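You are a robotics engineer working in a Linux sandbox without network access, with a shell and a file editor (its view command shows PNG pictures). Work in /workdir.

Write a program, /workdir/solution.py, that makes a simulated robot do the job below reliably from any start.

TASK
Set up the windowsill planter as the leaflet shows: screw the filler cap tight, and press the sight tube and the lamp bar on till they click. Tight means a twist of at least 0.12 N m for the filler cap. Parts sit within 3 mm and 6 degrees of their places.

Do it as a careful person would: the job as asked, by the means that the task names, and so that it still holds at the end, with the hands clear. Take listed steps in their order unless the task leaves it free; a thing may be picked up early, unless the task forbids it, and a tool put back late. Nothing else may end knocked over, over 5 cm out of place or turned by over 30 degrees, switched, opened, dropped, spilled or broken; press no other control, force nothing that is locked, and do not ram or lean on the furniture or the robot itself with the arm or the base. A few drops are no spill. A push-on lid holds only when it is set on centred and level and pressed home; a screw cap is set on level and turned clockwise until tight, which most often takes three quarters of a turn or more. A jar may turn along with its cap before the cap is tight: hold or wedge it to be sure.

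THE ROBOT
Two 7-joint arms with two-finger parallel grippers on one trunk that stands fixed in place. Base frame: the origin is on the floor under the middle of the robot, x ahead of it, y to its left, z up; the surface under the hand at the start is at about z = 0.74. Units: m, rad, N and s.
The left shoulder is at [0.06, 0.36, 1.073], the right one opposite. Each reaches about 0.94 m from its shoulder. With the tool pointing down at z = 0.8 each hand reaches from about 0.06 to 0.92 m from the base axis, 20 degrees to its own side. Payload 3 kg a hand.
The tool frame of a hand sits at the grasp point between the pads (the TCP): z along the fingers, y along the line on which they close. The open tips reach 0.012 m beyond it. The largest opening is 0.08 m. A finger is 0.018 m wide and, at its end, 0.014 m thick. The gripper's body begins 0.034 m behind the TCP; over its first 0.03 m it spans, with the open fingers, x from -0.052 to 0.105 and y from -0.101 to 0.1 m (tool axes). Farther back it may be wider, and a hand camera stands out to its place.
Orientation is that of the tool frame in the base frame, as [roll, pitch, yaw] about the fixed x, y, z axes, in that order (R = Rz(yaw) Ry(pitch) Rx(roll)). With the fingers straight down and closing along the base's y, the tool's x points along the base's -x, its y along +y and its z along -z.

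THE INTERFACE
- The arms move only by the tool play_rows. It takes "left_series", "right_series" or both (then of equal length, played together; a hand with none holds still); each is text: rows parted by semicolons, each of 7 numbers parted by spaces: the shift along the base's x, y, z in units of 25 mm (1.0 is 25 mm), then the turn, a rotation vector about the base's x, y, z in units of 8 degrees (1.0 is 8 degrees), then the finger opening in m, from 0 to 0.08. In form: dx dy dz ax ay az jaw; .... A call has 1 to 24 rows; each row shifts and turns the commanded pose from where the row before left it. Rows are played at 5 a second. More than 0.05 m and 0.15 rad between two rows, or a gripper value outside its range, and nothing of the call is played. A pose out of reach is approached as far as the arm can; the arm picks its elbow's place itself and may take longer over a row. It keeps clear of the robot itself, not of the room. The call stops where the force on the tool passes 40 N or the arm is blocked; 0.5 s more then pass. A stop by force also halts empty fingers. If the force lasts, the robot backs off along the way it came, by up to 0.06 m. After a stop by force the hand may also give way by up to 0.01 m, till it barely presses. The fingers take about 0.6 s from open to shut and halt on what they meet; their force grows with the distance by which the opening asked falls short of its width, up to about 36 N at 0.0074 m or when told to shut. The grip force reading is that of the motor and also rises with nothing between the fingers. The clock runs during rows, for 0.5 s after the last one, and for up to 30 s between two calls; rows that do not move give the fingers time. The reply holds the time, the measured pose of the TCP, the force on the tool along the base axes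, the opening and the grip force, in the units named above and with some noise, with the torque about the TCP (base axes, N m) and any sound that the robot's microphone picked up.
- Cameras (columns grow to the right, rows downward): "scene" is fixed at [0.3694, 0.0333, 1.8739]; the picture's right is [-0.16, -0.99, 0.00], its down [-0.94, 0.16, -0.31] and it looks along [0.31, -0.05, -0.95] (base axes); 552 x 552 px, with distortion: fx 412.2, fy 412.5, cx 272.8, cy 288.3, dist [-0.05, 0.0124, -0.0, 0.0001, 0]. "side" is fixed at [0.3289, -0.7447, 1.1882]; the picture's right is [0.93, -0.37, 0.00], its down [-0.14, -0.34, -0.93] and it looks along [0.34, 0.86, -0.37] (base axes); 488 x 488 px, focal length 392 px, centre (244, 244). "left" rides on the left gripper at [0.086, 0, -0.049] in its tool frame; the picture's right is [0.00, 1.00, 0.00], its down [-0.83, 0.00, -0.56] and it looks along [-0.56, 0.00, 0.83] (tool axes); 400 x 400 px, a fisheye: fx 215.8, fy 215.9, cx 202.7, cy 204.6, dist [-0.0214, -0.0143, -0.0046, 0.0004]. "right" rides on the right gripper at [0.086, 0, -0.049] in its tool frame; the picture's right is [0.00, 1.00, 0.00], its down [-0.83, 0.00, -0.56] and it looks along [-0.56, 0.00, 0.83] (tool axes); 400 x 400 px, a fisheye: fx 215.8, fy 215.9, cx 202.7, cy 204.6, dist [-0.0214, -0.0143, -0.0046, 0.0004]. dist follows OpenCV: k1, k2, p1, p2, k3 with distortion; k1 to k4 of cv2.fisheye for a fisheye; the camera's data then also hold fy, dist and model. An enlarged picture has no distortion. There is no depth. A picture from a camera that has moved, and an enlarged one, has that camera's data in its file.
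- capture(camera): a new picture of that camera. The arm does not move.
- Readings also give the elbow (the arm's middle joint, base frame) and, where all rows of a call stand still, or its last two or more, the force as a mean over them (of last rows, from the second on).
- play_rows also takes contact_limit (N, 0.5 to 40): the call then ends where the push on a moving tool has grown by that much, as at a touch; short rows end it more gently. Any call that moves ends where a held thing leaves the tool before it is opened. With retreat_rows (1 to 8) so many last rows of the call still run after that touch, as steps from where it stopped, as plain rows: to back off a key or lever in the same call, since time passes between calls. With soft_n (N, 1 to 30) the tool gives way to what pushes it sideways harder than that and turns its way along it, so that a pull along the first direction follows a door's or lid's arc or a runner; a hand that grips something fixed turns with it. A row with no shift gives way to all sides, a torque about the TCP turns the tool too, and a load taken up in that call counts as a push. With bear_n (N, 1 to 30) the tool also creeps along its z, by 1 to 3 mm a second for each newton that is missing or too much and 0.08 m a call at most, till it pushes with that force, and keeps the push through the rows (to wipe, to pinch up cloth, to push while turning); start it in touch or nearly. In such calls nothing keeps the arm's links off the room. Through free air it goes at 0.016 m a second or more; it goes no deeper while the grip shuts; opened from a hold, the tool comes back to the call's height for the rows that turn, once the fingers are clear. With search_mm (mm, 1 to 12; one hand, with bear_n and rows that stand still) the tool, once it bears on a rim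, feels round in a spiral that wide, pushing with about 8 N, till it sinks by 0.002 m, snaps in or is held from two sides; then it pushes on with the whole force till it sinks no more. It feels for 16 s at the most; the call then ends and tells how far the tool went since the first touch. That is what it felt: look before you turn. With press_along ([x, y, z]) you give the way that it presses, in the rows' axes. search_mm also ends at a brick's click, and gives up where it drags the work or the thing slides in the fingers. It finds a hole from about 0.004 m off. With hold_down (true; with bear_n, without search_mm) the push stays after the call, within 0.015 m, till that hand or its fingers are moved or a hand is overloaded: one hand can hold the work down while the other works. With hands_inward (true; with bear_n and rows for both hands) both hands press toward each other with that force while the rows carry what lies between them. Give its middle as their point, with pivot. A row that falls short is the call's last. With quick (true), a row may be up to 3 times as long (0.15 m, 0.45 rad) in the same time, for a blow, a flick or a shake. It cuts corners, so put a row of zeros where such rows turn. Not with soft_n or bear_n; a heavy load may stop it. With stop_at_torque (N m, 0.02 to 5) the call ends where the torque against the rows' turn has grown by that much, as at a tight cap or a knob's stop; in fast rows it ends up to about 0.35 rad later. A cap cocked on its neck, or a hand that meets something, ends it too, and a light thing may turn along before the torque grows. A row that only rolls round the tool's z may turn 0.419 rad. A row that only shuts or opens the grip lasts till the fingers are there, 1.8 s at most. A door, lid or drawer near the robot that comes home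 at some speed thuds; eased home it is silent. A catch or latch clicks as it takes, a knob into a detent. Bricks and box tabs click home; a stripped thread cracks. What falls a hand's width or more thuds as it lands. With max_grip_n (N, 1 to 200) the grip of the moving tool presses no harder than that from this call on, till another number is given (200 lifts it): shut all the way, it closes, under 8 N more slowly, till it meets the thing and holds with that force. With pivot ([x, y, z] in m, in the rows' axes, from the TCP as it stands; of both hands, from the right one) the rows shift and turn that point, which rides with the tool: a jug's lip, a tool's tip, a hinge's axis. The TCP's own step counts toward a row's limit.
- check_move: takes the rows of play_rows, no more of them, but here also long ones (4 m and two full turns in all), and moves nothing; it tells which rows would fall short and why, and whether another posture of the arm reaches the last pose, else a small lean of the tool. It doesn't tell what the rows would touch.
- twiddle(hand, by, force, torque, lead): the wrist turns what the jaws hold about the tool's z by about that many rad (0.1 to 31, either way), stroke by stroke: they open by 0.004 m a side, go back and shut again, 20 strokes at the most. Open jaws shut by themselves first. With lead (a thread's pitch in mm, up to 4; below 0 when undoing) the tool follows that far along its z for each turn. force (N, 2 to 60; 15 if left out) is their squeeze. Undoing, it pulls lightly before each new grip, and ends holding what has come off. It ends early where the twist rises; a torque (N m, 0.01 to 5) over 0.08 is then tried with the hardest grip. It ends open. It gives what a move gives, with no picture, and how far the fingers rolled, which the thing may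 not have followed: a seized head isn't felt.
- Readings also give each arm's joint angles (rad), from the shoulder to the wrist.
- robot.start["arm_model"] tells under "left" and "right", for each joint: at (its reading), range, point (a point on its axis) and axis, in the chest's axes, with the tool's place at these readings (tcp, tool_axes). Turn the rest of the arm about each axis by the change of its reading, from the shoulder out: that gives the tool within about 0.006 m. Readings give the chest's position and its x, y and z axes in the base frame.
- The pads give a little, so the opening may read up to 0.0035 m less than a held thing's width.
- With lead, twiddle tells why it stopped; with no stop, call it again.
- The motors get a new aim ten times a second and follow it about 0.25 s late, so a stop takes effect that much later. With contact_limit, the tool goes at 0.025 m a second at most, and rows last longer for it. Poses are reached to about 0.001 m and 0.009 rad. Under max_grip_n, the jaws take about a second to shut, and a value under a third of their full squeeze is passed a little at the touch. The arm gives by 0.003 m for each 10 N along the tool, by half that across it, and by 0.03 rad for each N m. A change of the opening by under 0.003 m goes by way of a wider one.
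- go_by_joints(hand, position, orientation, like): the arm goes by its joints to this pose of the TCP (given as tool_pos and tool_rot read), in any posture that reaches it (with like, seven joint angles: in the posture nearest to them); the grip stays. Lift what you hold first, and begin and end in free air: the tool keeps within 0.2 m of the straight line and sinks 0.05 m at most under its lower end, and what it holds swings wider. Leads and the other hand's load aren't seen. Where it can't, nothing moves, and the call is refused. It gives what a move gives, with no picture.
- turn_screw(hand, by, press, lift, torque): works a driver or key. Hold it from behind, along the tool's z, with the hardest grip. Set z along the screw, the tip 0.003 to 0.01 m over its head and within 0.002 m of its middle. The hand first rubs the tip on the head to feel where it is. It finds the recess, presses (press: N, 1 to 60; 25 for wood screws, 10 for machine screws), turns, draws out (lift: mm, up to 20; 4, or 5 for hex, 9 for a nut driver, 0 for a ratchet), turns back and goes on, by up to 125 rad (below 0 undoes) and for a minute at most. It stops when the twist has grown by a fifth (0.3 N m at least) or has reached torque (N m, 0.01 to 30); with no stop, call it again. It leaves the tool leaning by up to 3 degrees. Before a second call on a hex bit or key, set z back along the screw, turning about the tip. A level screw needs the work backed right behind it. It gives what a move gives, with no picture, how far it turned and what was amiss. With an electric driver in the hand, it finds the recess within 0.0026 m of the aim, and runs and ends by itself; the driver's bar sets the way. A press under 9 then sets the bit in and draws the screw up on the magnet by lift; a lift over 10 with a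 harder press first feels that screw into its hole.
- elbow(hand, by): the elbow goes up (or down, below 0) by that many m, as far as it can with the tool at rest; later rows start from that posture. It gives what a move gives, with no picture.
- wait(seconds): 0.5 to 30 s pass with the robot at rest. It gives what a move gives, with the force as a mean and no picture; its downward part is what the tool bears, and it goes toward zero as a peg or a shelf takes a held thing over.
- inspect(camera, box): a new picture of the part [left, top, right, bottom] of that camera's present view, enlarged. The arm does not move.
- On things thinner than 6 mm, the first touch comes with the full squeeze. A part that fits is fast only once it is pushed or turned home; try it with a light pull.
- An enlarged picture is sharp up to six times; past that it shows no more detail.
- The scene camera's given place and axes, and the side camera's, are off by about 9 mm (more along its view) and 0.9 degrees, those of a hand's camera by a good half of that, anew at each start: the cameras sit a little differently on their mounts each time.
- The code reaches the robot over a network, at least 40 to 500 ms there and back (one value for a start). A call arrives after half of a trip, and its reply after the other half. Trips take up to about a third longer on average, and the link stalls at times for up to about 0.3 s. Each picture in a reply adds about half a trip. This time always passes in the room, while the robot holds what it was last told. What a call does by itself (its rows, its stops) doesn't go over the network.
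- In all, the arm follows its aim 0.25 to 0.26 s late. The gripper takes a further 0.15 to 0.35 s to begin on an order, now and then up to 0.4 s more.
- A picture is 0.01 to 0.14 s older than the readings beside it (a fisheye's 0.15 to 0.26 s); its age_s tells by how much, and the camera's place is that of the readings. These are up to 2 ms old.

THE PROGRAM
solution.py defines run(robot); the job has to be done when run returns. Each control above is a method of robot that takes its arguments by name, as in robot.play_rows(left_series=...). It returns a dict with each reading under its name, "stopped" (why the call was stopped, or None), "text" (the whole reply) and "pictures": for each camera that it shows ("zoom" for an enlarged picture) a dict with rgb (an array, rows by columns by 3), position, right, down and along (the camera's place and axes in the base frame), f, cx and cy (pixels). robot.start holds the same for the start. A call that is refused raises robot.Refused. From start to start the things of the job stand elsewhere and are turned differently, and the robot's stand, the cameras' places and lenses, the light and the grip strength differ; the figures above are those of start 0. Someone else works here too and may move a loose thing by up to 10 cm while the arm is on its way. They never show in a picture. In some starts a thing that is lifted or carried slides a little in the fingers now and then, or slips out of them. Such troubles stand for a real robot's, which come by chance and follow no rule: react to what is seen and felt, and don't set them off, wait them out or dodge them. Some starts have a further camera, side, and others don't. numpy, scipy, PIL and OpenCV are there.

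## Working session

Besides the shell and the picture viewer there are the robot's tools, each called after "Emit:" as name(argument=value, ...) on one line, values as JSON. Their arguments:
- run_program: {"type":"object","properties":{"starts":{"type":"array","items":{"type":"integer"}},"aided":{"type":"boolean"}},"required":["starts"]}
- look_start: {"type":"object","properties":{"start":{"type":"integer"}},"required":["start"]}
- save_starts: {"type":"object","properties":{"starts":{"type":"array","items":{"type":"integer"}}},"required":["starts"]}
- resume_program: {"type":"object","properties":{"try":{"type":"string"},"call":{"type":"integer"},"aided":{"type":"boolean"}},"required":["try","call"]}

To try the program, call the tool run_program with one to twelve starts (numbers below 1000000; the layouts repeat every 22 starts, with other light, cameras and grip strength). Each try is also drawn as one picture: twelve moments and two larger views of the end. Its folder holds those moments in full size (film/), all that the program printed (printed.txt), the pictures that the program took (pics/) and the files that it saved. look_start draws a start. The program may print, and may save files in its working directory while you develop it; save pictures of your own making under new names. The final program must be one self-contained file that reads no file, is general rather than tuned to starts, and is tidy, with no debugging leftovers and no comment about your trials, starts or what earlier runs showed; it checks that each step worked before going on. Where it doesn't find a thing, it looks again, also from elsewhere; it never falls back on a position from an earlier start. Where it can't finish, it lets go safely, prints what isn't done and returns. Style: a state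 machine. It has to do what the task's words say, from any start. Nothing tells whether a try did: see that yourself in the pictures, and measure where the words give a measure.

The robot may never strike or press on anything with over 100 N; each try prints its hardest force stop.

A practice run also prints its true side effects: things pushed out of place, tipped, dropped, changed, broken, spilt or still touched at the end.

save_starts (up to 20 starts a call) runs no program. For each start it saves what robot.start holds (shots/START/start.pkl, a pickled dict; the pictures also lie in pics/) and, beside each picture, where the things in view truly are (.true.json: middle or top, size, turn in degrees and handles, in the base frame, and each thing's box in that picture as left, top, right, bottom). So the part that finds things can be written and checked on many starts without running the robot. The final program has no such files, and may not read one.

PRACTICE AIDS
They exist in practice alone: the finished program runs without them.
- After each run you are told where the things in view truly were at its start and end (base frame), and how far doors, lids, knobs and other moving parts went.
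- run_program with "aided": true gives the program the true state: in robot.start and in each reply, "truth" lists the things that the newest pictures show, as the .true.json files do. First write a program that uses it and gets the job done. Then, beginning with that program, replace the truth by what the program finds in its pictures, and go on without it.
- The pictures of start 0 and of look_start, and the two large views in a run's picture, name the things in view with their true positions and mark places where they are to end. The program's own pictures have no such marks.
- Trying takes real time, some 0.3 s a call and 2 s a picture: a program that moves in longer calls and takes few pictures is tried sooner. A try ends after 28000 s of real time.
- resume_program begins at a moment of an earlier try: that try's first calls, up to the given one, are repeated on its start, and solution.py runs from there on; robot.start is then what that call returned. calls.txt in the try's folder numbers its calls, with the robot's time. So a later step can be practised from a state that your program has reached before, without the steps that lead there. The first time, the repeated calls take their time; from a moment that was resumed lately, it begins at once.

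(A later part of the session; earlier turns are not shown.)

```bash
cd /workdir; wc -l dev/*.py; cat build.sh build2.sh; cat dev/a_head.py dev/b_shapes.py
```

```text
   112 dev/a_head.py
   129 dev/b_shapes.py
   243 dev/b_view.py
    58 dev/base0.py
   222 dev/c_find.py
   213 dev/d_arm.py
   267 dev/e_plan.py
   637 dev/f_job.py
    41 dev/t_common.py
    59 dev/t_drop.py
   103 dev/t_trace.py
    83 dev/vis0.py
  2167 total
#!/bin/bash
# build.sh [trace] [extra files]
cd /workdir
cat dev/a_head.py dev/b_shapes.py dev/b_view.py dev/c_find.py dev/d_arm.py dev/e_plan.py dev/f_job.py > tmp/final.py
if [ "$1" = trace ]; then shift; cat tmp/final.py "$@" dev/t_trace.py > solution.py; else cp tmp/final.py solution.py; fi
python3 -m py_compile solution.py && python3 -m pyflakes tmp/final.py 2>/dev/null; wc -l solution.py
#!/bin/bash
# build2.sh harness : trace build with another run()
cd /workdir; ./build.sh trace tmp/w.py >/dev/null; cat "$@" >> solution.py; python3 -m py_compile solution.py; wc -l solution.py
"""Sets up the windowsill planter in the order of its leaflet.

Every part goes through the same states: find it, plan a grasp, pick it up, look at it in the
fingers, carry it, seat it and check it. Things are found by colour and then measured by fitting
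their outlines to the pictures of the hand cameras, which are first calibrated on the tank.
"""
import contextlib
import copy
import functools
import itertools
from collections import Counter
from dataclasses import dataclass, field, replace

import cv2
import numpy as np

TABLE = 0.74
UP = np.array([0.0, 0.0, 1.0])
DOWN = np.diag([-1.0, 1.0, -1.0])
HANDS = ("left", "right")


class Trouble(Exception):
    """A step did not go as it should."""


# ---------------------------------------------------------------- geometry

def vec(*values):
    return np.array(values, float)


def unit(v):
    return v / (np.linalg.norm(v, axis=-1, keepdims=True) + 1e-12)


def norm(v):
    return float(np.linalg.norm(v))


def wrap(angle, period=2 * np.pi):
    return (angle + period / 2) % period - period / 2


def turn(rotvec):
    return cv2.Rodrigues(np.array(rotvec, float))[0]


def turn_of(rotation):
    """Rotation vector of a rotation by less than half a turn."""
    skew = vec(rotation[2, 1] - rotation[1, 2], rotation[0, 2] - rotation[2, 0],
               rotation[1, 0] - rotation[0, 1]) / 2
    return unit(skew) * np.arctan2(norm(skew), (np.trace(rotation) - 1) / 2)


def about_z(angle):
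    return turn((0, 0, angle))


@dataclass
class Frame:
    """A rigid placement: origin p and axes R."""
    p: np.ndarray
    R: np.ndarray = field(default_factory=lambda: np.eye(3))

    def __matmul__(self, other):
        return Frame(self.p + self.R @ other.p, self.R @ other.R)

    def out(self, points):
        return np.asarray(points) @ self.R.T + self.p

    def into(self, points):
        return (np.asarray(points) - self.p) @ self.R

    def inverse(self):
        return Frame(-self.R.T @ self.p, self.R.T)

    def moved(self, shift):
        return Frame(self.p + shift, self.R)

    def raised(self, height):
        return self.moved(height * UP)

    def nudged(self, step):
        """Shifted by step[:3] and turned by step[3:], both along its own axes."""
        return self @ Frame(step[:3], turn(step[3:]))

    @property
    def yaw(self):
        return float(np.arctan2(-self.R[0, 1], self.R[1, 1]))

    @property
    def tilt(self):
        return float(np.arccos(np.clip(self.R[2, 2], -1, 1)))


def freedoms(frame, pivot=None, x=0.0, y=0.0, z=0.0, roll=0.0, pitch=0.0, yaw=0.0):
    """Shifts along and turns about a pivot's axes (by default the base's), each as a nudge of a frame."""
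    pivot = frame.inverse() @ (pivot or Frame(frame.p))
    shifts = [(*size * axis, 0, 0, 0) for size, axis in zip((x, y, z), pivot.R.T) if size]
    turns = [(*np.cross(pivot.p, size * axis), *size * axis) for size, axis in zip((roll, pitch, yaw), pivot.R.T) if size]
    return np.array(shifts + turns)


def upright(x, y, z, yaw=0.0):
    return Frame(vec(x, y, z), about_z(yaw))


def tool_axes(yaw, lean=0.0):
    """Fingers down; a positive lean swings them toward the hand camera's side."""
    return about_z(yaw) @ turn((0, lean, 0)) @ DOWN



# ---------------------------------------------------------------- shapes (sizes given in mm)

class Solid:
    """A convex upright piece: a rounded oblong whose sides step in with the height.

    The profile lists (height, inset). A solid without a colour is only a line to be seen.
    """

    def __init__(self, colour, half, corner, profile, at=(0, 0)):
        self.colour = colour
        self.half, self.corner, self.at = vec(*half) / 1000, corner / 1000, vec(*at) / 1000
        self.profile = np.array(profile, float) / 1000
        self.low, self.high = self.profile[[0, -1], 0]
        self.points = np.vstack([self.loop(z, inset) for z, inset in self.profile])

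    def loop(self, z, inset):
        angle = (np.arange(40) + 0.5) * np.pi / 20
        way = np.column_stack([np.cos(angle), np.sin(angle)])
        corner = max(self.corner - inset, 0)
        flat = self.at + np.sign(way) * (self.half - inset - corner) + corner * way
        return np.column_stack([flat, np.full(len(flat), z)])

    def inset(self, z):
        return float(np.interp(z, *self.profile.T))

    def altered(self, floor=-1.0, lift=0.0):
        """The part of it that lies above a floor, lifted."""
        floor = max(floor, self.low)
        profile = np.array([(floor, self.inset(floor)), *self.profile[self.profile[:, 0] > floor]]) + (lift, 0)
        return Solid(self.colour, 1000 * self.half, 1000 * self.corner, 1000 * profile, 1000 * self.at)

    def skin(self):
        """Points spread over its sides and top."""
        gap = max(0.005, self.half.min() / 8)
        rings = [self.loop(z, self.inset(z)) for z in np.arange(self.high, self.low, -3 * gap)]
        rings += [self.loop(self.high, inset) for inset in np.arange(2 * gap, self.half.min(), 2 * gap)]
        points = []
        for ring in rings:
            ring = np.vstack([ring, ring[:1]])
            along = np.cumsum([0, *np.linalg.norm(np.diff(ring, axis=0), axis=1)])
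            points += [np.column_stack([np.interp(np.arange(0, along[-1], gap), along, axis) for axis in ring.T])]
        return np.vstack(points)

    def distance(self, points):
        """From each point; zero within."""
        x, y = (np.maximum(np.abs(points[:, i] - self.at[i]) - self.half[i] + self.corner, 0) for i in (0, 1))
        height = np.maximum(self.low - points[:, 2], points[:, 2] - self.high)
        return np.hypot(np.maximum(np.hypot(x, y) - self.corner, 0), np.maximum(height, 0))


def turned(colour, *profile, at=(0, 0)):
    """A round piece from its (height, radius) pairs."""
    widest = max(radius for _, radius in profile)
    return Solid(colour, (widest, widest), widest, [(z, widest - radius) for z, radius in profile], at)


def block(colour, half, low, high, at=(0, 0), corner=0.5):
    return Solid(colour, half, corner, [(low, 0), (high, 0)], at)


WELL, NECK, SOCKET, FIN, LAMP_BLOCK = (-124, -7.5), (124, -7.5), (0, 72), (0, 34), (0, 43.2)
HOLES = ((-70, -7.5), (0, -7.5), (70, -7.5))

TUB = Solid("white", (150, 58), 7, [(0, 2), (2, 0), (60, 0), (61, 0.7)])
POST_SOCKET = block("white", (11.3, 11.3), 0, 54, SOCKET)
LAMP_BAR = [block("white", (110, 17.8), 2, 10.2, (0, -36.4), corner=10.5),
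            block("white", (9, 26), 1, 11.3, (0, 7)), block("white", (11, 11), 0.3, 17.5, LAMP_BLOCK)]
SHAPES = {
    "tub": [TUB],
    "tank": [TUB, POST_SOCKET, block(None, (147, 55), 61, 61, corner=4)],
    "float": [turned("white", (0, 11.4), (2.4, 13.8), (20.6, 13.8), (21.6, 12.8)),
              turned("red", (22, 5.85), (78.2, 5.85), (79.8, 4.3))],
    "deck": [block("green", (149.8, 57.9), 7, 10.7, corner=8),
             block("green", (30, 6), 10.7, 24, FIN, corner=3),
             turned("green", (10.7, 12), (19, 12), at=WELL),
             turned("green", (10.7, 13), (21, 13), at=NECK),
             *[turned("hole", (z, 21.3), at=hole) for hole in HOLES for z in (6.7, 10.7)]],
    "cap": [turned("orange", (0, 17.4), (15, 17.4), (16, 16.4))],
    "tube": [turned("clear", (0, 15.1), (49, 15.1), (50, 14.3))],
    "pot": [turned("dark", (0, 16.8), (32.6, 20.6)), turned("dark", (32.6, 23.35), (41.2, 23.35), (42.5, 22))],
    "seedling": [turned("dark", (0, 12.2), (1, 13), (46.8, 15.5))],
    "dome": [turned("clear", (0, 27.55), (38, 27.55), (47, 25.3), (52.4, 16)),
             turned("leaf", (52.4, 7.35), (62.5, 7.35), (64.5, 5.4))],
    "post": [block("metal", (7.9, 7.9), 0, 190.5), block("dark", (4.8, 4.8), 190.5, 203)],
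    "bar": [solid.altered(solid.high - 0.001) for solid in LAMP_BAR],   # its sides lie in the shade
    "leaflet": [block("white", (210, 44), -1, 0, (0, 44)), block(None, (300, 100), -1, -1, (0, 180))],
    "yellow tray": [block("yellow", (168, 130), 0, 10, corner=12)],
    "blue tray": [block("blue", (168, 130), 0, 10, corner=12)],
}


def walls(length, width, height):
    return [block("wall", half, 0, height, (side * x, side * y)) for side in (-1, 1)
            for half, x, y in (((length, 1.5), 0, width - 1.5), ((1.5, width), length - 1.5, 0))]


# What the hand has to keep clear of, where that differs from what is seen.
BULK = {**{kind: [solid for solid in solids if solid.colour not in (None, "hole")] for kind, solids in SHAPES.items()},
        "tank": walls(150, 58, 61) + [POST_SOCKET],
        "bar": LAMP_BAR,
        "seedling": SHAPES["seedling"] + [turned("leaf", (47, 16), (68, 16))],
        "leaflet": [block("white", (210, 149), -120, 0, (0, 149))],
        "wall": [block("white", (700, 200), 0, 400, (0, 200))],
        "yellow tray": walls(168, 130, 11), "blue tray": walls(168, 130, 11)}
SKIN = {kind: np.vstack([solid.skin() for solid in solids]) for kind, solids in BULK.items()}
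# The point of each shape that is found by its colour: the middle, but of a dome the knob.
MIDDLE = {kind: UP * max(solid.high for solid in solids) * (0.9 if kind == "dome" else 0.5)
          for kind, solids in SHAPES.items()}
# How far the parts that can topple are tilted when they lie on their sides.
LYING = {"float": 1.69, "tube": 1.57, "pot": 1.38, "seedling": 1.52, "dome": 1.57, "post": 1.57}

# The gripper's blocks stand in a frame whose z points back from the TCP, x away from the camera.
BACKWARD = Frame(np.zeros(3), DOWN)
HAND_BODY = [block("hand", (24, 102), 34, 112, corner=10), block("hand", (14, 17), 42, 82, (38, 0))]
HAND_CAMERA = block("hand", (41, 21), 41, 95, (-64, 0))


def lowest(solids, frame):
    return min(frame.out(solid.points)[:, 2].min() for solid in solids)


@functools.cache
def finger_blocks(opening):
    """The fingers at an opening in mm."""
    return [solid for side in (-1, 1) for solid in (
        block("hand", (9, 7), -12.3, 9, (0, side * (opening / 2 + 7))),
        block("hand", (10.5, 10), 9, 34, (0, side * (opening / 2 + 17.5))))]
```

```bash
cd /workdir; cat dev/b_view.py
```

```text
# ---------------------------------------------------------------- measuring by outlines

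MOUNT_SPREAD = vec(0.005, 0.005, 0.007, 0.012, 0.012, 0.012)


class View:
    """A picture and the place of its camera, corrected by what is known of the mount."""

    def __init__(self, picture, mount=np.zeros(6)):
        self.rgb = np.asarray(picture["rgb"], np.float32)
        u, _, vt = np.linalg.svd(np.array([picture[key] for key in ("right", "down", "along")], float).T)
        self.given = Frame(vec(*picture["position"]), u @ vt)
        self.camera = self.given.nudged(mount)
        self.focal = vec(picture["f"], picture.get("fy", picture["f"]))
        self.centre = vec(picture["cx"], picture["cy"]) - 0.5
        self.size = vec(*self.rgb.shape[1::-1])
        self.fisheye = picture.get("model") == "fisheye"
        self.bend = vec(*picture.get("dist", np.zeros(5)))
        self.smooth = cv2.GaussianBlur(self.rgb, (0, 0), 0.8)
        self.screens, self.fields = [], {}

    def project(self, points):
        local = self.camera.into(points)
        if self.fisheye:
            side = np.linalg.norm(local[..., :2], axis=-1, keepdims=True) + 1e-12
            angle = np.arctan2(side, local[..., 2:])
            spread = np.polyval([*self.bend[3::-1], 1], np.minimum(angle, 1.5) ** 2)
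            flat = local[..., :2] / side * angle * spread
        else:
            flat = local[..., :2] / np.maximum(local[..., 2:], 1e-3)
            square = np.minimum(np.sum(flat ** 2, -1, keepdims=True), 2)
            flat = flat * np.polyval([*self.bend[[4, 1, 0]], 1], square)
        return flat * self.focal + self.centre

    def pixel(self, point):
        """The width of a pixel at a point."""
        return norm(point - self.camera.p) / self.focal[0]

    def shows(self, pixels):
        inside = np.all((pixels > 3) & (pixels < self.size - 4), axis=-1)
        if self.fisheye:
            inside &= np.linalg.norm(pixels - self.centre, axis=-1) < 1.035 * self.focal[0]
        return inside

    def visible(self, points, margin=0.0015):
        """Which points are in the picture and not hidden."""
        seen = self.shows(self.project(points))
        for solid, frame in self.screens:
            seen[seen] = ~Shadow(solid, frame, self.camera).hides(points[seen], margin)
        return seen

    def box(self, points, margin):
        """A square within the picture that holds some points."""
        pixels = np.clip(self.project(points), 0, self.size - 1)
        side = min(np.ptp(pixels, axis=0).max() + 2 * margin, self.size.min() - 1)
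        corner = np.clip((pixels.min(0) + pixels.max(0) - side) / 2, 0, self.size - 1 - side)
        return [int(value) for value in (*corner, *corner + int(side))]

    def behind(self, things):
        """The same view, of which some things may hide a part."""
        view = copy.copy(self)
        view.screens = self.screens + [(solid, thing.frame) for thing in things for solid in BULK[thing.kind]]
        return view

    def without(self, colour):
        """The same view with all shades of one colour made alike, so that shadows on it have no edges."""
        view, colour = copy.copy(self), unit(colour)
        view.rgb, view.smooth = (np.float32(3 * (image - (image @ colour)[..., None] * colour) + 60)
                                 for image in (self.rgb, self.smooth))
        view.fields = {}
        return view

    def edge_field(self, blur):
        """Strength (0 to 1) and doubled direction of the edge at each pixel."""
        blur = 1.4 ** round(np.log(blur) / np.log(1.4))
        if blur not in self.fields:
            soft = cv2.GaussianBlur(self.rgb, (0, 0), blur)
            gx, gy = (cv2.Sobel(soft, -1, *order) * blur / 8 for order in ((1, 0), (0, 1)))
            total = np.sum(gx * gx + gy * gy, 2) + (0.02 * (soft.mean(2) + 30)) ** 2
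            self.fields[blur] = np.dstack([np.sum(gx * gx - gy * gy, 2), 2 * np.sum(gx * gy, 2)]) / total[..., None]
        return self.fields[blur]


def sample(image, pixels):
    pixels = pixels.astype(np.float32)
    return cv2.remap(image, pixels[..., 0], pixels[..., 1], cv2.INTER_LINEAR, borderMode=cv2.BORDER_REPLICATE)


class Shadow:
    """The convex patch that a solid covers as seen from a camera."""

    def __init__(self, solid, frame, camera):
        self.solid, self.frame, self.eye = solid, frame, camera.p
        self.points = frame.out(solid.points)
        rays = unit(self.points - self.eye)
        ahead = unit(rays.mean(0))
        across = unit(np.cross(ahead, vec(0.6, 0.79, 0.1)))
        flat = rays @ np.array([across, np.cross(ahead, across)]).T / np.maximum(rays @ ahead, 0.02)[:, None]
        self.rim = cv2.convexHull(flat.astype(np.float32), returnPoints=False)[:, 0]
        self.rays = rays[self.rim]
        walls = unit(np.cross(self.rays, np.roll(self.rays, -1, 0)))
        self.walls = walls * -np.sign(walls @ ahead)[:, None]

    def covers(self, points, margin):
        return np.max((points - self.eye) @ self.walls.T, axis=1) < margin

    def hides(self, points, margin):
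        """Which points it covers and stands in front of."""
        hidden = self.covers(points, margin)
        if self.solid.colour != "hand" and hidden.any():
            here, beyond = (self.solid.distance(self.frame.into(points + step * unit(points - self.eye)))
                            for step in (0, 0.001))
            hidden &= beyond >= here
        return hidden

    def border(self, spacing):
        """Points along the rim, that angle apart, and the rim's direction at each."""
        steps = np.linalg.norm(np.roll(self.rays, -1, 0) - self.rays, axis=1)
        ends = np.cumsum(steps)
        along = np.arange(spacing / 2, ends[-1], spacing)
        index = np.searchsorted(ends, along)
        start = self.points[self.rim]
        run = (np.roll(start, -1, 0) - start)[index]
        return start[index] + run * (1 - (ends[index] - along) / steps[index])[:, None], unit(run)


def outline(view, solids, frame):
    """The visible edges of a shape: points in its own frame, their pixels and their normals."""
    shadows = [Shadow(solid, frame, view.camera) for solid in solids]
    length = sum(np.linalg.norm(np.diff(shadow.rays, axis=0), axis=1).sum() for shadow in shadows)
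    points, runs = [], []
    for solid, shadow in zip(solids, shadows):
        border, run = shadow.border(max(length / 260, 1.5 / view.focal[0]))
        keep = np.ones(len(border), bool)
        for other, patch in zip(solids, shadows):
            if other is solid or other.colour is None:
                continue
            if other.colour == "hole":
                if solid.colour == "hole" and norm(other.at - solid.at) < 0.001:
                    keep &= patch.covers(border, 0.0)
            elif other.colour == solid.colour or (other.high > solid.high + 0.0043 and other.colour != "clear"):
                keep &= ~patch.covers(border, 0.0005)
        if solid.colour is None:
            inward = -4 * view.pixel(frame.p)
            keep &= np.any([patch.covers(border, inward) for patch in shadows], axis=0)
        points.append(border[keep])
        runs.append(run[keep])
    seen = view.visible(np.vstack(points))
    points, runs = np.vstack(points)[seen], np.vstack(runs)[seen]
    pixels = view.project(points)
    tangents = unit(view.project(points + 1e-4 * runs) - pixels)
    return frame.into(points), pixels, tangents[:, ::-1] * (1, -1)


def match(view, solids, frame, ranges):
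    """Tries a shape at all nudges within ranges (6-vectors); gives the best frame and its edge score."""
    points, pixels, normals = outline(view, solids, frame)
    if len(points) < 12:
        return frame, 0.0
    slopes = [(view.project(frame.nudged(1e-3 * reach).out(points)) - pixels) / 1e-3 for reach in ranges]
    spans = [np.abs(slope).max() for slope in slopes]
    blur = max(1.0, (np.prod(spans) / 500) ** (1 / len(spans)), max(spans) / 25)
    steps = [np.linspace(-1, 1, 2 * int(np.ceil(span / blur)) + 1) for span in spans]
    shares = np.array(list(itertools.product(*steps)))
    tried = pixels + np.tensordot(shares, slopes, 1)
    doubled = np.column_stack([normals[:, 0] ** 2 - normals[:, 1] ** 2, 2 * normals.prod(1)])
    scores = np.mean(np.sum(sample(view.edge_field(blur), tried) * doubled, 2), 1)
    best = np.argmax(scores - 0.02 * np.sum(shares ** 2, 1))
    return frame.nudged(shares[best] @ ranges), float(scores[best])


def edges_near(view, pixels, normals, reach):
    """The nearest clear edge along each normal: its pixel and a weight."""
    steps = np.arange(-reach - 1.5, reach + 1.51, 0.5)
    line = pixels[:, None] + steps[:, None] * normals[:, None]
    along = (normals[:, ::-1] * (1, -1))[:, None]
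    colours = sum(sample(view.smooth, line + k * along) for k in (-2, -1, 0, 1, 2)) / 5
    slope = np.linalg.norm(colours[:, 2:] - colours[:, :-2], axis=2)
    before, here, after = slope[:, :-2], slope[:, 1:-1], slope[:, 2:]
    offsets = steps[2:-2]
    worth = (here >= before) * (here > after) * np.minimum(here, 20) * np.exp(-(offsets / reach) ** 2)
    pick = np.arange(len(pixels)), worth.argmax(1)
    between = 0.25 * (before - after) / np.minimum(before - 2 * here + after, -1e-6)
    strength = here[pick] / (0.012 * (colours.mean((1, 2)) + 30))
    weight = (worth[pick] > 0) * np.clip((strength - 1) / 2, 0, 1)
    return pixels + (offsets[pick[1]] + np.clip(between[pick], -0.5, 0.5))[:, None] * normals, weight


def refine(views, solids, frame, ways, firsts=None, mount=None):
    """Fits a shape's outline to the edges in the views; ways are the nudges that it may well be off by.

    firsts are separate first guesses for the views. A mount, where given, is fitted too, in place.
    Gives the frame and the share of the outline that lies on an edge.
    """
    count = len(ways)
    state = np.concatenate([np.zeros(count), np.zeros(0) if mount is None else mount / MOUNT_SPREAD])
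    support = 0.0

    def placed(values):
        if mount is not None:
            for view in views:
                view.camera = view.given.nudged(values[count:] * MOUNT_SPREAD)
        return frame.nudged(values[:count] @ ways)

    for number, reach in enumerate((0.003, 0.002, 0.0013, 0.001, 0.001)):
        now, seen = placed(state), []
        for index, view in enumerate(views):
            points, pixels, normals = outline(view, solids, firsts[index] if firsts and not number else now)
            if len(points) >= 8:
                size = view.pixel(now.out(points.mean(0)))
                span = max(reach / size, reach * 1500)
                found, weight = edges_near(view, pixels, normals, span)
                seen.append((view, points, found, normals / span, weight, np.full(len(points), span * size)))
        if not seen:
            return frame, 0.0

        def misfit(values):
            at = placed(values)
            return np.concatenate([np.sum((view.project(at.out(points)) - found) * normals, 1)
                                   for view, points, found, normals, *_ in seen])

        weight, scale = (np.concatenate(column) for column in list(zip(*seen))[4:])
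        error = misfit(state)
        slopes = np.column_stack([(misfit(state + 1e-3 * way) - error) / 1e-3 for way in np.eye(len(state))])
        trust = weight * 40 * len(seen) / len(weight) * (scale / 0.0004) ** 2
        step = np.zeros(len(state))
        for attempt in range(8):
            doubt = 1 if firsts and number + attempt == 0 else (1 + ((error + slopes @ step) / 0.45) ** 2) ** 2
            normal = slopes.T @ (slopes * (trust / doubt)[:, None]) + np.eye(len(state))
            step = -np.linalg.solve(normal, slopes.T @ (trust / doubt * error) + state)
        state += step
        support = float(np.mean(np.minimum(2 * weight, 1) * (np.abs(error + slopes @ step) < 0.6)))
    if mount is not None:
        mount[:] = state[count:] * MOUNT_SPREAD
    return placed(state), support


def locate(views, solids, frame, ways, slack):
    """Refines a shape in all views, both as it stands and as the first view matches it within the slack nudges."""
    near, far = (refine(views, solids, guess, ways) for guess in (frame, match(views[0], solids, frame, slack)[0]))
    return far if far[1] > near[1] + 0.02 else near
```

```bash
cd /workdir; cat dev/c_find.py
```

```text
# ---------------------------------------------------------------- finding by colour

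# Ranges of log(red / green), log(blue / green) and log(brightness), each against the wood's.
COLOURS = {
    "white": ((-0.25, -0.08), (0.14, 0.33), (-0.25, 2)),
    "metal": ((-0.3, -0.08), (0.14, 0.42), (-0.4, 2)),
    "red": ((0.42, 2), (-0.02, 0.5), (-1.5, 1)),
    "orange": ((0.13, 0.48), (-0.7, -0.02), (-0.8, 0.6)),
    "green": ((-0.8, -0.35), (-0.3, 0.1), (-1.2, -0.1)),
    "leaf": ((-0.62, -0.28), (-0.45, -0.01), (-0.38, 0.7)),
    "dark": ((-0.27, 0.07), (0.06, 0.36), (-3, -0.36)),
    "yellow": ((-0.18, 0.04), (-0.5, -0.16), (-0.8, 0.4)),
    "wood": ((-0.08, 0.12), (-0.12, 0.1), (-0.7, 0.6)),
    "blue": ((-0.52, -0.27), (0.35, 0.65), (-0.7, 0.5)),
}
LEAFLET_SLOPE = np.radians(60)
HALF_TURN = upright(0, 0, 0, np.pi)


def patch_of_table(x, y, half):
    """The corners of a square on the table."""
    return np.array(list(itertools.product((x - half, x + half), (y - half, y + half), [TABLE])))


def wood_colour(views):
    colours = np.vstack([view.smooth[::4, ::4].reshape(-1, 3) for view in views])
    red, green, blue = np.log(colours + 8).T
    woody = (abs(red - green - 0.26) < 0.18) & (abs(blue - green + 0.35) < 0.2) & (green > 4)
    return np.median(colours[woody] if woody.any() else colours, axis=0)


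def colour_shares(colours, wood, name):
    """How well each colour belongs to the named class, from 0 to 1."""
    red, green, blue = np.moveaxis(np.log((colours + 8) / (wood + 8)), -1, 0)
    traits = red - green, blue - green, (red + green + blue) / 3
    if name == "clear":
        near = 1 - np.hypot(traits[0] + 0.22, traits[1] - 0.27) / 0.55
        rough = cv2.blur(np.abs(traits[2] - cv2.blur(traits[2], (11, 11))), (11, 11))
        return 2 * np.prod(np.clip([near, 2 - np.abs(traits[2] - 0.02) / 0.17, 2 - rough / 0.05], 0, 1), axis=0)
    inside = np.min([np.minimum(trait - low, high - trait) for trait, (low, high) in zip(traits, COLOURS[name])], 0)
    return np.clip(0.5 + inside / 0.06, 0, 1)


class Overhead(View):
    """Pictures from one place, redrawn as if the camera looked straight down on a part of the table."""

    def __init__(self, views, wood, low, high, grain=0.0015):
        eye = views[0].camera.p
        xs, ys = (np.arange(high[i], low[i], -grain) for i in (0, 1))
        ground = np.stack(np.broadcast_arrays(xs[:, None], ys[None], TABLE), -1)
        rgb = np.full(ground.shape, wood, np.float32)
        self.covered = np.zeros(ground.shape[:2], bool)
        for view in views:
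            seen = view.visible(ground, 0.008)
            rgb[seen] = sample(view.rgb, view.project(ground))[seen]
            self.covered |= seen
        super().__init__(dict(rgb=rgb, position=eye, right=(0, -1, 0), down=(-1, 0, 0), along=-UP,
                              f=(eye[2] - TABLE) / grain,
                              cx=(ys[0] - eye[1]) / grain + 0.5, cy=(xs[0] - eye[0]) / grain + 0.5))
        self.wood, self.ground, self.grain, self.shares = wood, ground, grain, {}

    def share(self, colour):
        if colour not in self.shares:
            self.shares[colour] = colour_shares(self.rgb, self.wood, colour).astype(np.float32)
        return self.shares[colour]

    def bare(self, points):
        """Whether nothing but wood is seen under and around some points."""
        outward = unit((points - points.mean(0)) * (1, 1, 0))
        flat = np.vstack([points + margin * outward for margin in (0, 0.015, 0.03)]) * (1, 1, 0) + TABLE * UP
        return sample(self.share("wood") * self.covered, self.project(flat)[None]).mean() > 0.95

    def layer(self, colour, z, coarse):
        """A colour class as it would lie at height z, on every coarse-th point of the ground."""
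        share = cv2.blur(self.share(colour), (coarse | 1, coarse | 1))
        return sample(share, self.project(self.ground[::coarse, ::coarse] + (z - TABLE) * UP))

    def response(self, solids, rest, coarse):
        """For each ground point, how well the colours say that the shape rests there like that."""
        grain = self.grain * coarse
        reach = max(np.abs(rest.out(solid.points)[:, :2]).max() for solid in solids)
        band = int(round((0.007 + 0.06 * reach) / grain))
        middle = int(reach / grain) + band + 2
        stencil = np.zeros((2 * middle + 1,) * 2, np.uint8)
        colours = sorted({solid.colour for solid in solids} & {"clear", *COLOURS} - {"metal" * (rest.tilt < 1)})
        heights = {colour: [] for colour in colours}
        marks = {None: 99, "hole": 0, **{colour: mark for mark, colour in enumerate(colours, 1)}}
        for solid in sorted(solids, key=lambda solid: ((solid.colour == "hole") - (solid.colour is None), solid.high)):
            points = rest.out(solid.points)
            hull = cv2.convexHull(np.int32(16 * (middle - points[:, 1::-1] / grain)))
            cv2.fillConvexPoly(stencil, hull, marks.get(solid.colour, 0), shift=4)
            heights.get(solid.colour, []).append(points[:, 2].mean())
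        answers = []
        for colour in colours:
            inner = np.float32(stencil == marks[colour])
            outer = cv2.dilate(inner, cv2.getStructuringElement(cv2.MORPH_ELLIPSE, (2 * band + 1,) * 2)) - inner
            outer[stencil == marks[None]] = 0
            if inner.any() and (colour != "clear" or len(colours) == 1):
                answers.append(cv2.filter2D(self.layer(colour, np.mean(heights[colour]), coarse), -1,
                                            inner / inner.sum() - outer / outer.sum()))
        return np.mean(answers, 0)

    def search(self, kind, rests, allowed=lambda spot: True, count=6):
        """The likeliest places of a shape, best first, as (worth, frame)."""
        solids = SHAPES[kind]
        span = max(solid.half.max() for solid in solids if solid.colour)
        coarse = 4 if span > 0.05 else 1
        answers = np.array([self.response(solids, rest, coarse) for rest in rests])
        ground = self.ground[::coarse, ::coarse] * (1, 1, 0)
        rim = int(0.02 / self.grain / coarse)
        best = np.pad(answers.max(0)[rim:-rim, rim:-rim], rim)
        peaks = np.argwhere((best == cv2.dilate(best, np.ones((9, 9)))) & (best > 0.12))
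        clutter = cv2.blur(np.linalg.norm(self.edge_field(1), axis=2), (41, 41)) if kind == "tube" else 0 * best
        slack, swivel = 0.008 + 0.08 * span, 0.09 * (len(rests) > 1)
        found = []
        for row, column in sorted(peaks.tolist(), key=lambda peak: -best[tuple(peak)])[:200]:
            frame = rests[answers[:, row, column].argmax()].moved(ground[row, column])
            if len(found) < count and allowed(ground[row, column]):
                guesses = [frame, frame @ HALF_TURN] if kind in ("tank", "deck") else [frame]
                if kind == "dome":
                    guesses = [rest.moved(ground[row, column]) for rest in rests]
                frame, edges = max((match(self, solids, guess, freedoms(guess, x=slack, y=slack, yaw=swivel))
                                    for guess in guesses), key=lambda answer: answer[1])
                found.append((edges + best[row, column] - 1.2 * max(clutter[row, column] - 0.5, 0), frame))
        return sorted(found, key=lambda entry: -entry[0])


def standing(kind):
    """The ways in which a shape may stand on the table, at the base frame's origin."""
    if kind == "leaflet":
        return [Frame(TABLE * UP, about_z(yaw - np.pi / 2) @ turn((LEAFLET_SLOPE, 0, 0))) for yaw in (-0.1, 0, 0.1)]
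    whole = {"tank": 2, "deck": 2, "bar": 2, "yellow tray": 1, "blue tray": 1}.get(kind, 0.01) * np.pi
    return [upright(0, 0, TABLE + 0.002, yaw) for yaw in np.arange(0, whole, np.pi / 20)]


def resting(kind, axes, spot=np.zeros(3)):
    """The frame with these axes in which a part rests on the table with its middle over a spot."""
    frame = Frame((spot - axes @ MIDDLE[kind]) * (1, 1, 0), axes)
    return frame.raised(TABLE + 0.001 - lowest(BULK[kind], frame))


def fallen(kind):
    """The further ways in which a part may rest after a fall: on its side or, if it is flat, on other things."""
    if kind in LYING:
        yaws = np.arange(0, 2 * np.pi, np.pi / (30 if kind == "post" else 12))
        return [resting(kind, about_z(yaw) @ turn((0, LYING[kind], 0))) for yaw in yaws]
    return [rest.raised(0.06) for rest in standing(kind)]


@dataclass(eq=False)
class Thing:
    kind: str
    frame: Frame

    @property
    def skin(self):
        return self.frame.out(SKIN[self.kind])

    @property
    def middle(self):
        return self.frame.out(MIDDLE[self.kind])

    def near(self, point, margin):
        """Whether a point lies over or under the thing, or within a margin of that."""
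        hull = cv2.convexHull(self.skin[:, :2].astype(np.float32))
        return cv2.pointPolygonTest(hull, (float(point[0]), float(point[1])), True) > -margin


# In the order of searching: the plainest things first.
SCENERY = ("leaflet", "yellow tray", "blue tray")
PARTS = ("deck", "bar", "pot", "float", "cap", "dome", "seedling", "post", "tube")
SOUGHT = PARTS[:2] + SCENERY + PARTS[2:]


def rests_near(part):
    """The frames in which a part that may have fallen can truly rest, where it was seen from afar."""
    kind, spot = part.kind, part.middle
    if kind in LYING and kind != "post":
        return [resting(kind, rest.R, spot) for rest in standing(kind) + fallen(kind)]
    leans = [np.zeros(3)] + [tilt * about_z(way)[0] for tilt in (0.08, 0.17, 0.28, 0.42) for way in np.arange(8) * np.pi / 4]
    return [resting(kind, turn(lean) @ part.frame.R, spot).raised(height)
            for lean in leans for height in ((0, 0.012, 0.03, 0.055) if norm(lean) < 0.1 else (0,))]


def recognise(overhead, wanted, known, refuted=(), changed=None):
    """Finds so many things of each kind where none of the known ones stands.

    A refuted thing is one that a closer look did not confirm; its place counts for less.
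    changed tells the spots to which a part may have been moved or have fallen.
    """
    things = list(known)

    def free(spot):
        standing_there = (thing for thing in things if thing.kind in PARTS + ("tank", "leaflet"))
        return spot[0] < 1.02 and not any(thing.near(spot, 0.008) for thing in standing_there)

    def weighed(kind, rests, allowed, cost=0.0):
        many = 25 if kind in ("tube", "post") else 3 * wanted[kind] + 2
        for worth, frame in overhead.search(kind, rests, allowed, many):
            thing = Thing(kind, frame)
            doubts = sum(other.kind == kind and norm(other.middle - thing.middle) < 0.025 for other in refuted)
            yield worth - cost - 0.4 * doubts, thing, allowed

    def take(options, least):
        """Adds the best options; gives how many things of their kind are still missing."""
        for worth, thing, allowed in sorted(options, key=lambda option: -option[0]):
            if worth > least and missing[thing.kind] and allowed(thing.middle):
                things.append(thing)
                missing[thing.kind] -= 1

    missing = Counter(wanted)
    for kind in (kind for kind in SOUGHT if wanted[kind]):
        options = list(weighed(kind, standing(kind), free if "tray" not in kind else lambda spot: True))
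        if changed and kind in PARTS:
            take(options, 1.3)
            options = [(worth + 0.2 * changed(thing.middle), thing, allowed) for worth, thing, allowed in options]
            if missing[kind]:
                options += weighed(kind, fallen(kind), lambda spot: changed(spot) and (free(spot) or kind not in LYING), -0.1)
        take(options, 0.9)
    return things[len(known):]
```

```bash
cd /workdir; cat dev/d_arm.py
```

```text
# ---------------------------------------------------------------- arms

CAMERA_AT = vec(0.086, 0, -0.049)
CAMERA_ALONG = vec(-0.562, 0, 0.827)
UPPER_ARM, FOREARM = np.hypot(0.316, 0.0825), np.hypot(0.384, 0.0825)
WRIST_BACK, WRIST_ASIDE = 0.2075, 0.088


@dataclass
class Pose:
    """A tool frame with its heading counted through whole turns, as the wrist winds."""
    frame: Frame
    heading: float

    @staticmethod
    def of(frame, near):
        return Pose(frame, near + wrap(frame.yaw - near))

    @staticmethod
    def at(point, heading, lean=0.0):
        return Pose(Frame(np.array(point, float), tool_axes(heading, lean)), heading)

    @property
    def p(self):
        return self.frame.p

    def moved(self, shift):
        return Pose(self.frame.moved(shift), self.heading)

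    def raised(self, height):
        return self.moved(height * UP)

    def level(self, z):
        return self.raised(z - self.p[2])

    def toward(self, goal, share):
        start, end = (about_z(-pose.heading) @ pose.frame.R for pose in (self, goal))
        heading = self.heading + share * (goal.heading - self.heading)
        axes = about_z(heading) @ turn(share * turn_of(end @ start.T)) @ start
        return Pose(Frame(self.p + share * (goal.p - self.p), axes), heading)

    def steps_to(self, goal, shift, angle):
        start, end = (about_z(-pose.heading) @ pose.frame.R for pose in (self, goal))
        swing = np.hypot(goal.heading - self.heading, 1.4 * norm(turn_of(end @ start.T)))
        count = int(np.ceil(max(norm(goal.p - self.p) / shift, swing / angle, 1e-9)))
        return [self.toward(goal, (i + 1) / count) for i in range(count)]


def row_between(start, end, jaw):
    numbers = [*(end.p - start.p) / 0.025,
               *turn_of(end.frame.R @ start.frame.R.T) / np.radians(8), jaw]
    return " ".join(f"{number:.6f}" for number in numbers)


def read_frame(reply, hand):
    roll, pitch, yaw = reply[hand + "_tool_rot"]
    return Frame(vec(*reply[hand + "_tool_pos"]),
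                 about_z(yaw) @ turn((0, pitch, 0)) @ turn((roll, 0, 0)))


class Arm:
    """One arm: keeps the commanded pose, plays paths and knows what it can reach."""

    def __init__(self, robot, name):
        self.robot, self.name = robot, name
        self.side = 1 if name == "left" else -1
        model = robot.start["arm_model"][name]
        self.shoulder = vec(*robot.start["chest position"]) + model["point"][0]
        self.limits = np.array(model["range"])
        self.reply, self.heard = robot.start, ""
        self.aim = self.pose
        self.jaw = min(self.width, 0.08)
        self.mount, self.wood, self.mishaps = np.zeros(6), None, []
        self.lens = View(robot.start["pictures"][name])
        self.eye = self.aim.frame.inverse() @ self.lens.given
        self.home = Pose.at((0.29, 0.57 * self.side, 1.05), 0.3 * self.side)

    @property
    def pose(self):
        frame = read_frame(self.reply, self.name)
        return Pose.of(frame, self.bearing(frame.p) + self.side * self.reply[self.name + "_joint angles"][6])

    @property
    def width(self):
        return self.reply[self.name + "_grip_width"]

    @property
    def force(self):
        return vec(*self.reply[self.name + "_ft_force"])

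    @property
    def moment(self):
        return vec(*self.reply[self.name + "_moment"])

    def bearing(self, point):
        return float(np.arctan2(*(point - self.shoulder)[1::-1]))

    def windings(self, frame):
        """The poses, whole turns of the wrist apart, that might give a tool frame."""
        neutral = self.bearing(frame.p) + self.side * self.limits[6].mean()
        first = Pose.of(frame, neutral)
        other = Pose(frame, first.heading - np.sign(first.heading - neutral) * 2 * np.pi)
        return [first] + [other] * int(abs(other.heading - neutral) < 3.5)

    def posture(self, poses):
        """Elbow-up posture for each pose: (room to the nearest limit, elbow, wrist).

        The room is in metres of stretch; a radian of a joint counts as a tenth of a metre.
        """
        point = np.array([pose.p for pose in poses])
        axes = np.array([pose.frame.R for pose in poses])
        heading = np.array([pose.heading for pose in poses])
        along = axes[:, :, 2]
        flange = point - WRIST_BACK * along - self.shoulder
        aside = unit(np.cross(along, np.cross(UP, flange)))
        for _ in range(12):
            wrist = flange - WRIST_ASIDE * aside
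            far = np.linalg.norm(wrist, axis=1)
            ahead = unit(wrist * (1, 1, 0))
            span = np.clip(far, 0.1, UPPER_ARM + FOREARM - 1e-4)
            rise = np.arcsin(wrist[:, 2] / far)
            upper = rise + np.arccos((UPPER_ARM**2 + span**2 - FOREARM**2) / (2 * UPPER_ARM * span))
            fore = rise - np.arccos((FOREARM**2 + span**2 - UPPER_ARM**2) / (2 * FOREARM * span)) - 0.212
            forearm = ahead * np.cos(fore)[:, None] + UP * np.sin(fore)[:, None]
            left = np.cross(UP, ahead)
            hinge = np.cross(forearm, along) + 1e-3 * left
            hinge = unit(hinge * np.sign(np.sum(hinge * left, 1))[:, None])
            wanted = unit(np.cross(along, hinge))
            unsettled = np.linalg.norm(wanted - aside, axis=1)
            aside = unit(aside + wanted)
        roll = np.arccos(np.clip(np.sum(hinge * left, 1), -1, 1))
        bend = np.arctan2(np.sum(forearm * aside, 1), np.sum(forearm * along, 1))
        twist = np.arctan2(np.sum(axes[:, :, 1] * -aside, 1), np.sum(axes[:, :, 0] * -aside, 1))
        winding = heading - np.arctan2(ahead[:, 1], ahead[:, 0])
        twist = (winding + wrap(twist - winding)) * self.side
        angles = np.min([twist - self.limits[6, 0] - 0.15, self.limits[6, 1] - twist - 0.15,
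                         self.limits[1, 1] - (np.pi / 2 - upper - 0.255) - 0.02, bend + 0.3,
                         1.3 - roll, 0.3 - 3 * unsettled], axis=0)
        other_hand = np.linalg.norm((point - self.home.p * (1, -1, 1))[:, :2], axis=1) - 0.27
        room = np.min([UPPER_ARM + FOREARM - far, far - 0.21, 0.1 * angles, other_hand], axis=0)
        elbow = UPPER_ARM * (ahead * np.cos(upper)[:, None] + UP * np.sin(upper)[:, None])
        return room, elbow + self.shoulder, wrist + self.shoulder

    def play(self, poses, **options):
        """Plays a row for each pose. Gives False where the arm stopped or fell short."""
        for first in range(0, len(poses), 24):
            path = [self.aim] + poses[first:first + 24]
            rows = ";".join(row_between(a, b, self.jaw) for a, b in zip(path, path[1:]))
            self.reply = self.robot.play_rows(**{self.name + "_series": rows}, **options)
            self.heard += str(self.reply.get("heard", ""))
            self.aim = path[-1]
            if self.reply["stopped"] or "out of reach" in self.reply["text"]:
                self.aim = self.pose
                return False
        return True

    def go(self, *goals, speed=0.2, swing=0.7, rest=0, **options):
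        """Straight through the goals at that speed, then so many rows at rest."""
        poses = [self.aim]
        for goal in goals:
            poses += poses[-1].steps_to(goal, speed / 5, swing / 5)
        return self.play(poses[1:] + poses[-1:] * rest, **options)

    def move(self, *goals, **options):
        """The same, on a way that has to be free."""
        if not self.go(*goals, **options):
            raise Trouble(self.reply["stopped"] or "a pose was out of reach")

    def settle(self, goal, point=np.zeros(3), tolerance=0.0015):
        """Goes to a goal nearby and corrects the aim till a point that rides with the tool is in its place."""
        aim = goal
        for _ in range(3):
            self.move(aim, speed=0.025, swing=0.4, rest=1, contact_limit=8)
            here = self.pose.frame
            miss = (here.out(point) - goal.frame.out(point)) * (1, 1, 0.6)
            if norm(miss) < tolerance and norm(here.R - goal.frame.R) < 0.02:
                break
            aim = aim.toward(Pose.of(goal.frame @ here.inverse() @ aim.frame, goal.heading), 0.8)
        self.aim = goal

    def bear(self, force):
        """Creeps down or up till the tool presses on what is under it with about that force."""
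        for _ in range(10):
            missing = force - self.force[2]
            if abs(missing) < 1.3 + 0.1 * force:
                break
            self.move(self.aim.raised(-np.clip(0.00045 * missing, -0.004, 0.003)), rest=1)

    def set_jaw(self, width):
        self.jaw = float(np.clip(width, 0, 0.08))
        self.play([self.aim])

    def screens(self, tool):
        """The hand itself, as what hides a part of its camera's picture."""
        return [(solid, tool @ BACKWARD) for solid in finger_blocks(round(1000 * self.width)) + HAND_BODY]

    def imagine(self, pose):
        """The view that the hand camera would have from a pose."""
        view = copy.copy(self.lens)
        view.camera, view.screens = (pose.frame @ self.eye).nudged(self.mount), self.screens(pose.frame)
        return view

    def look(self, points=None):
        """The hand camera's whole picture, or an enlarged one of some points that lie close together."""
        box = None if points is None else self.imagine(self.pose).box(points, 14)
        if box and box[2] - box[0] < 250:
            picture = self.robot.inspect(camera=self.name, box=box)["pictures"]["zoom"]
        else:
            picture = self.robot.capture(camera=self.name)["pictures"][self.name]
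        view = View({**picture, "position": self.pose.frame.out(self.eye.p)}, self.mount)
        view.screens = self.screens(self.pose.frame)
        return view
```

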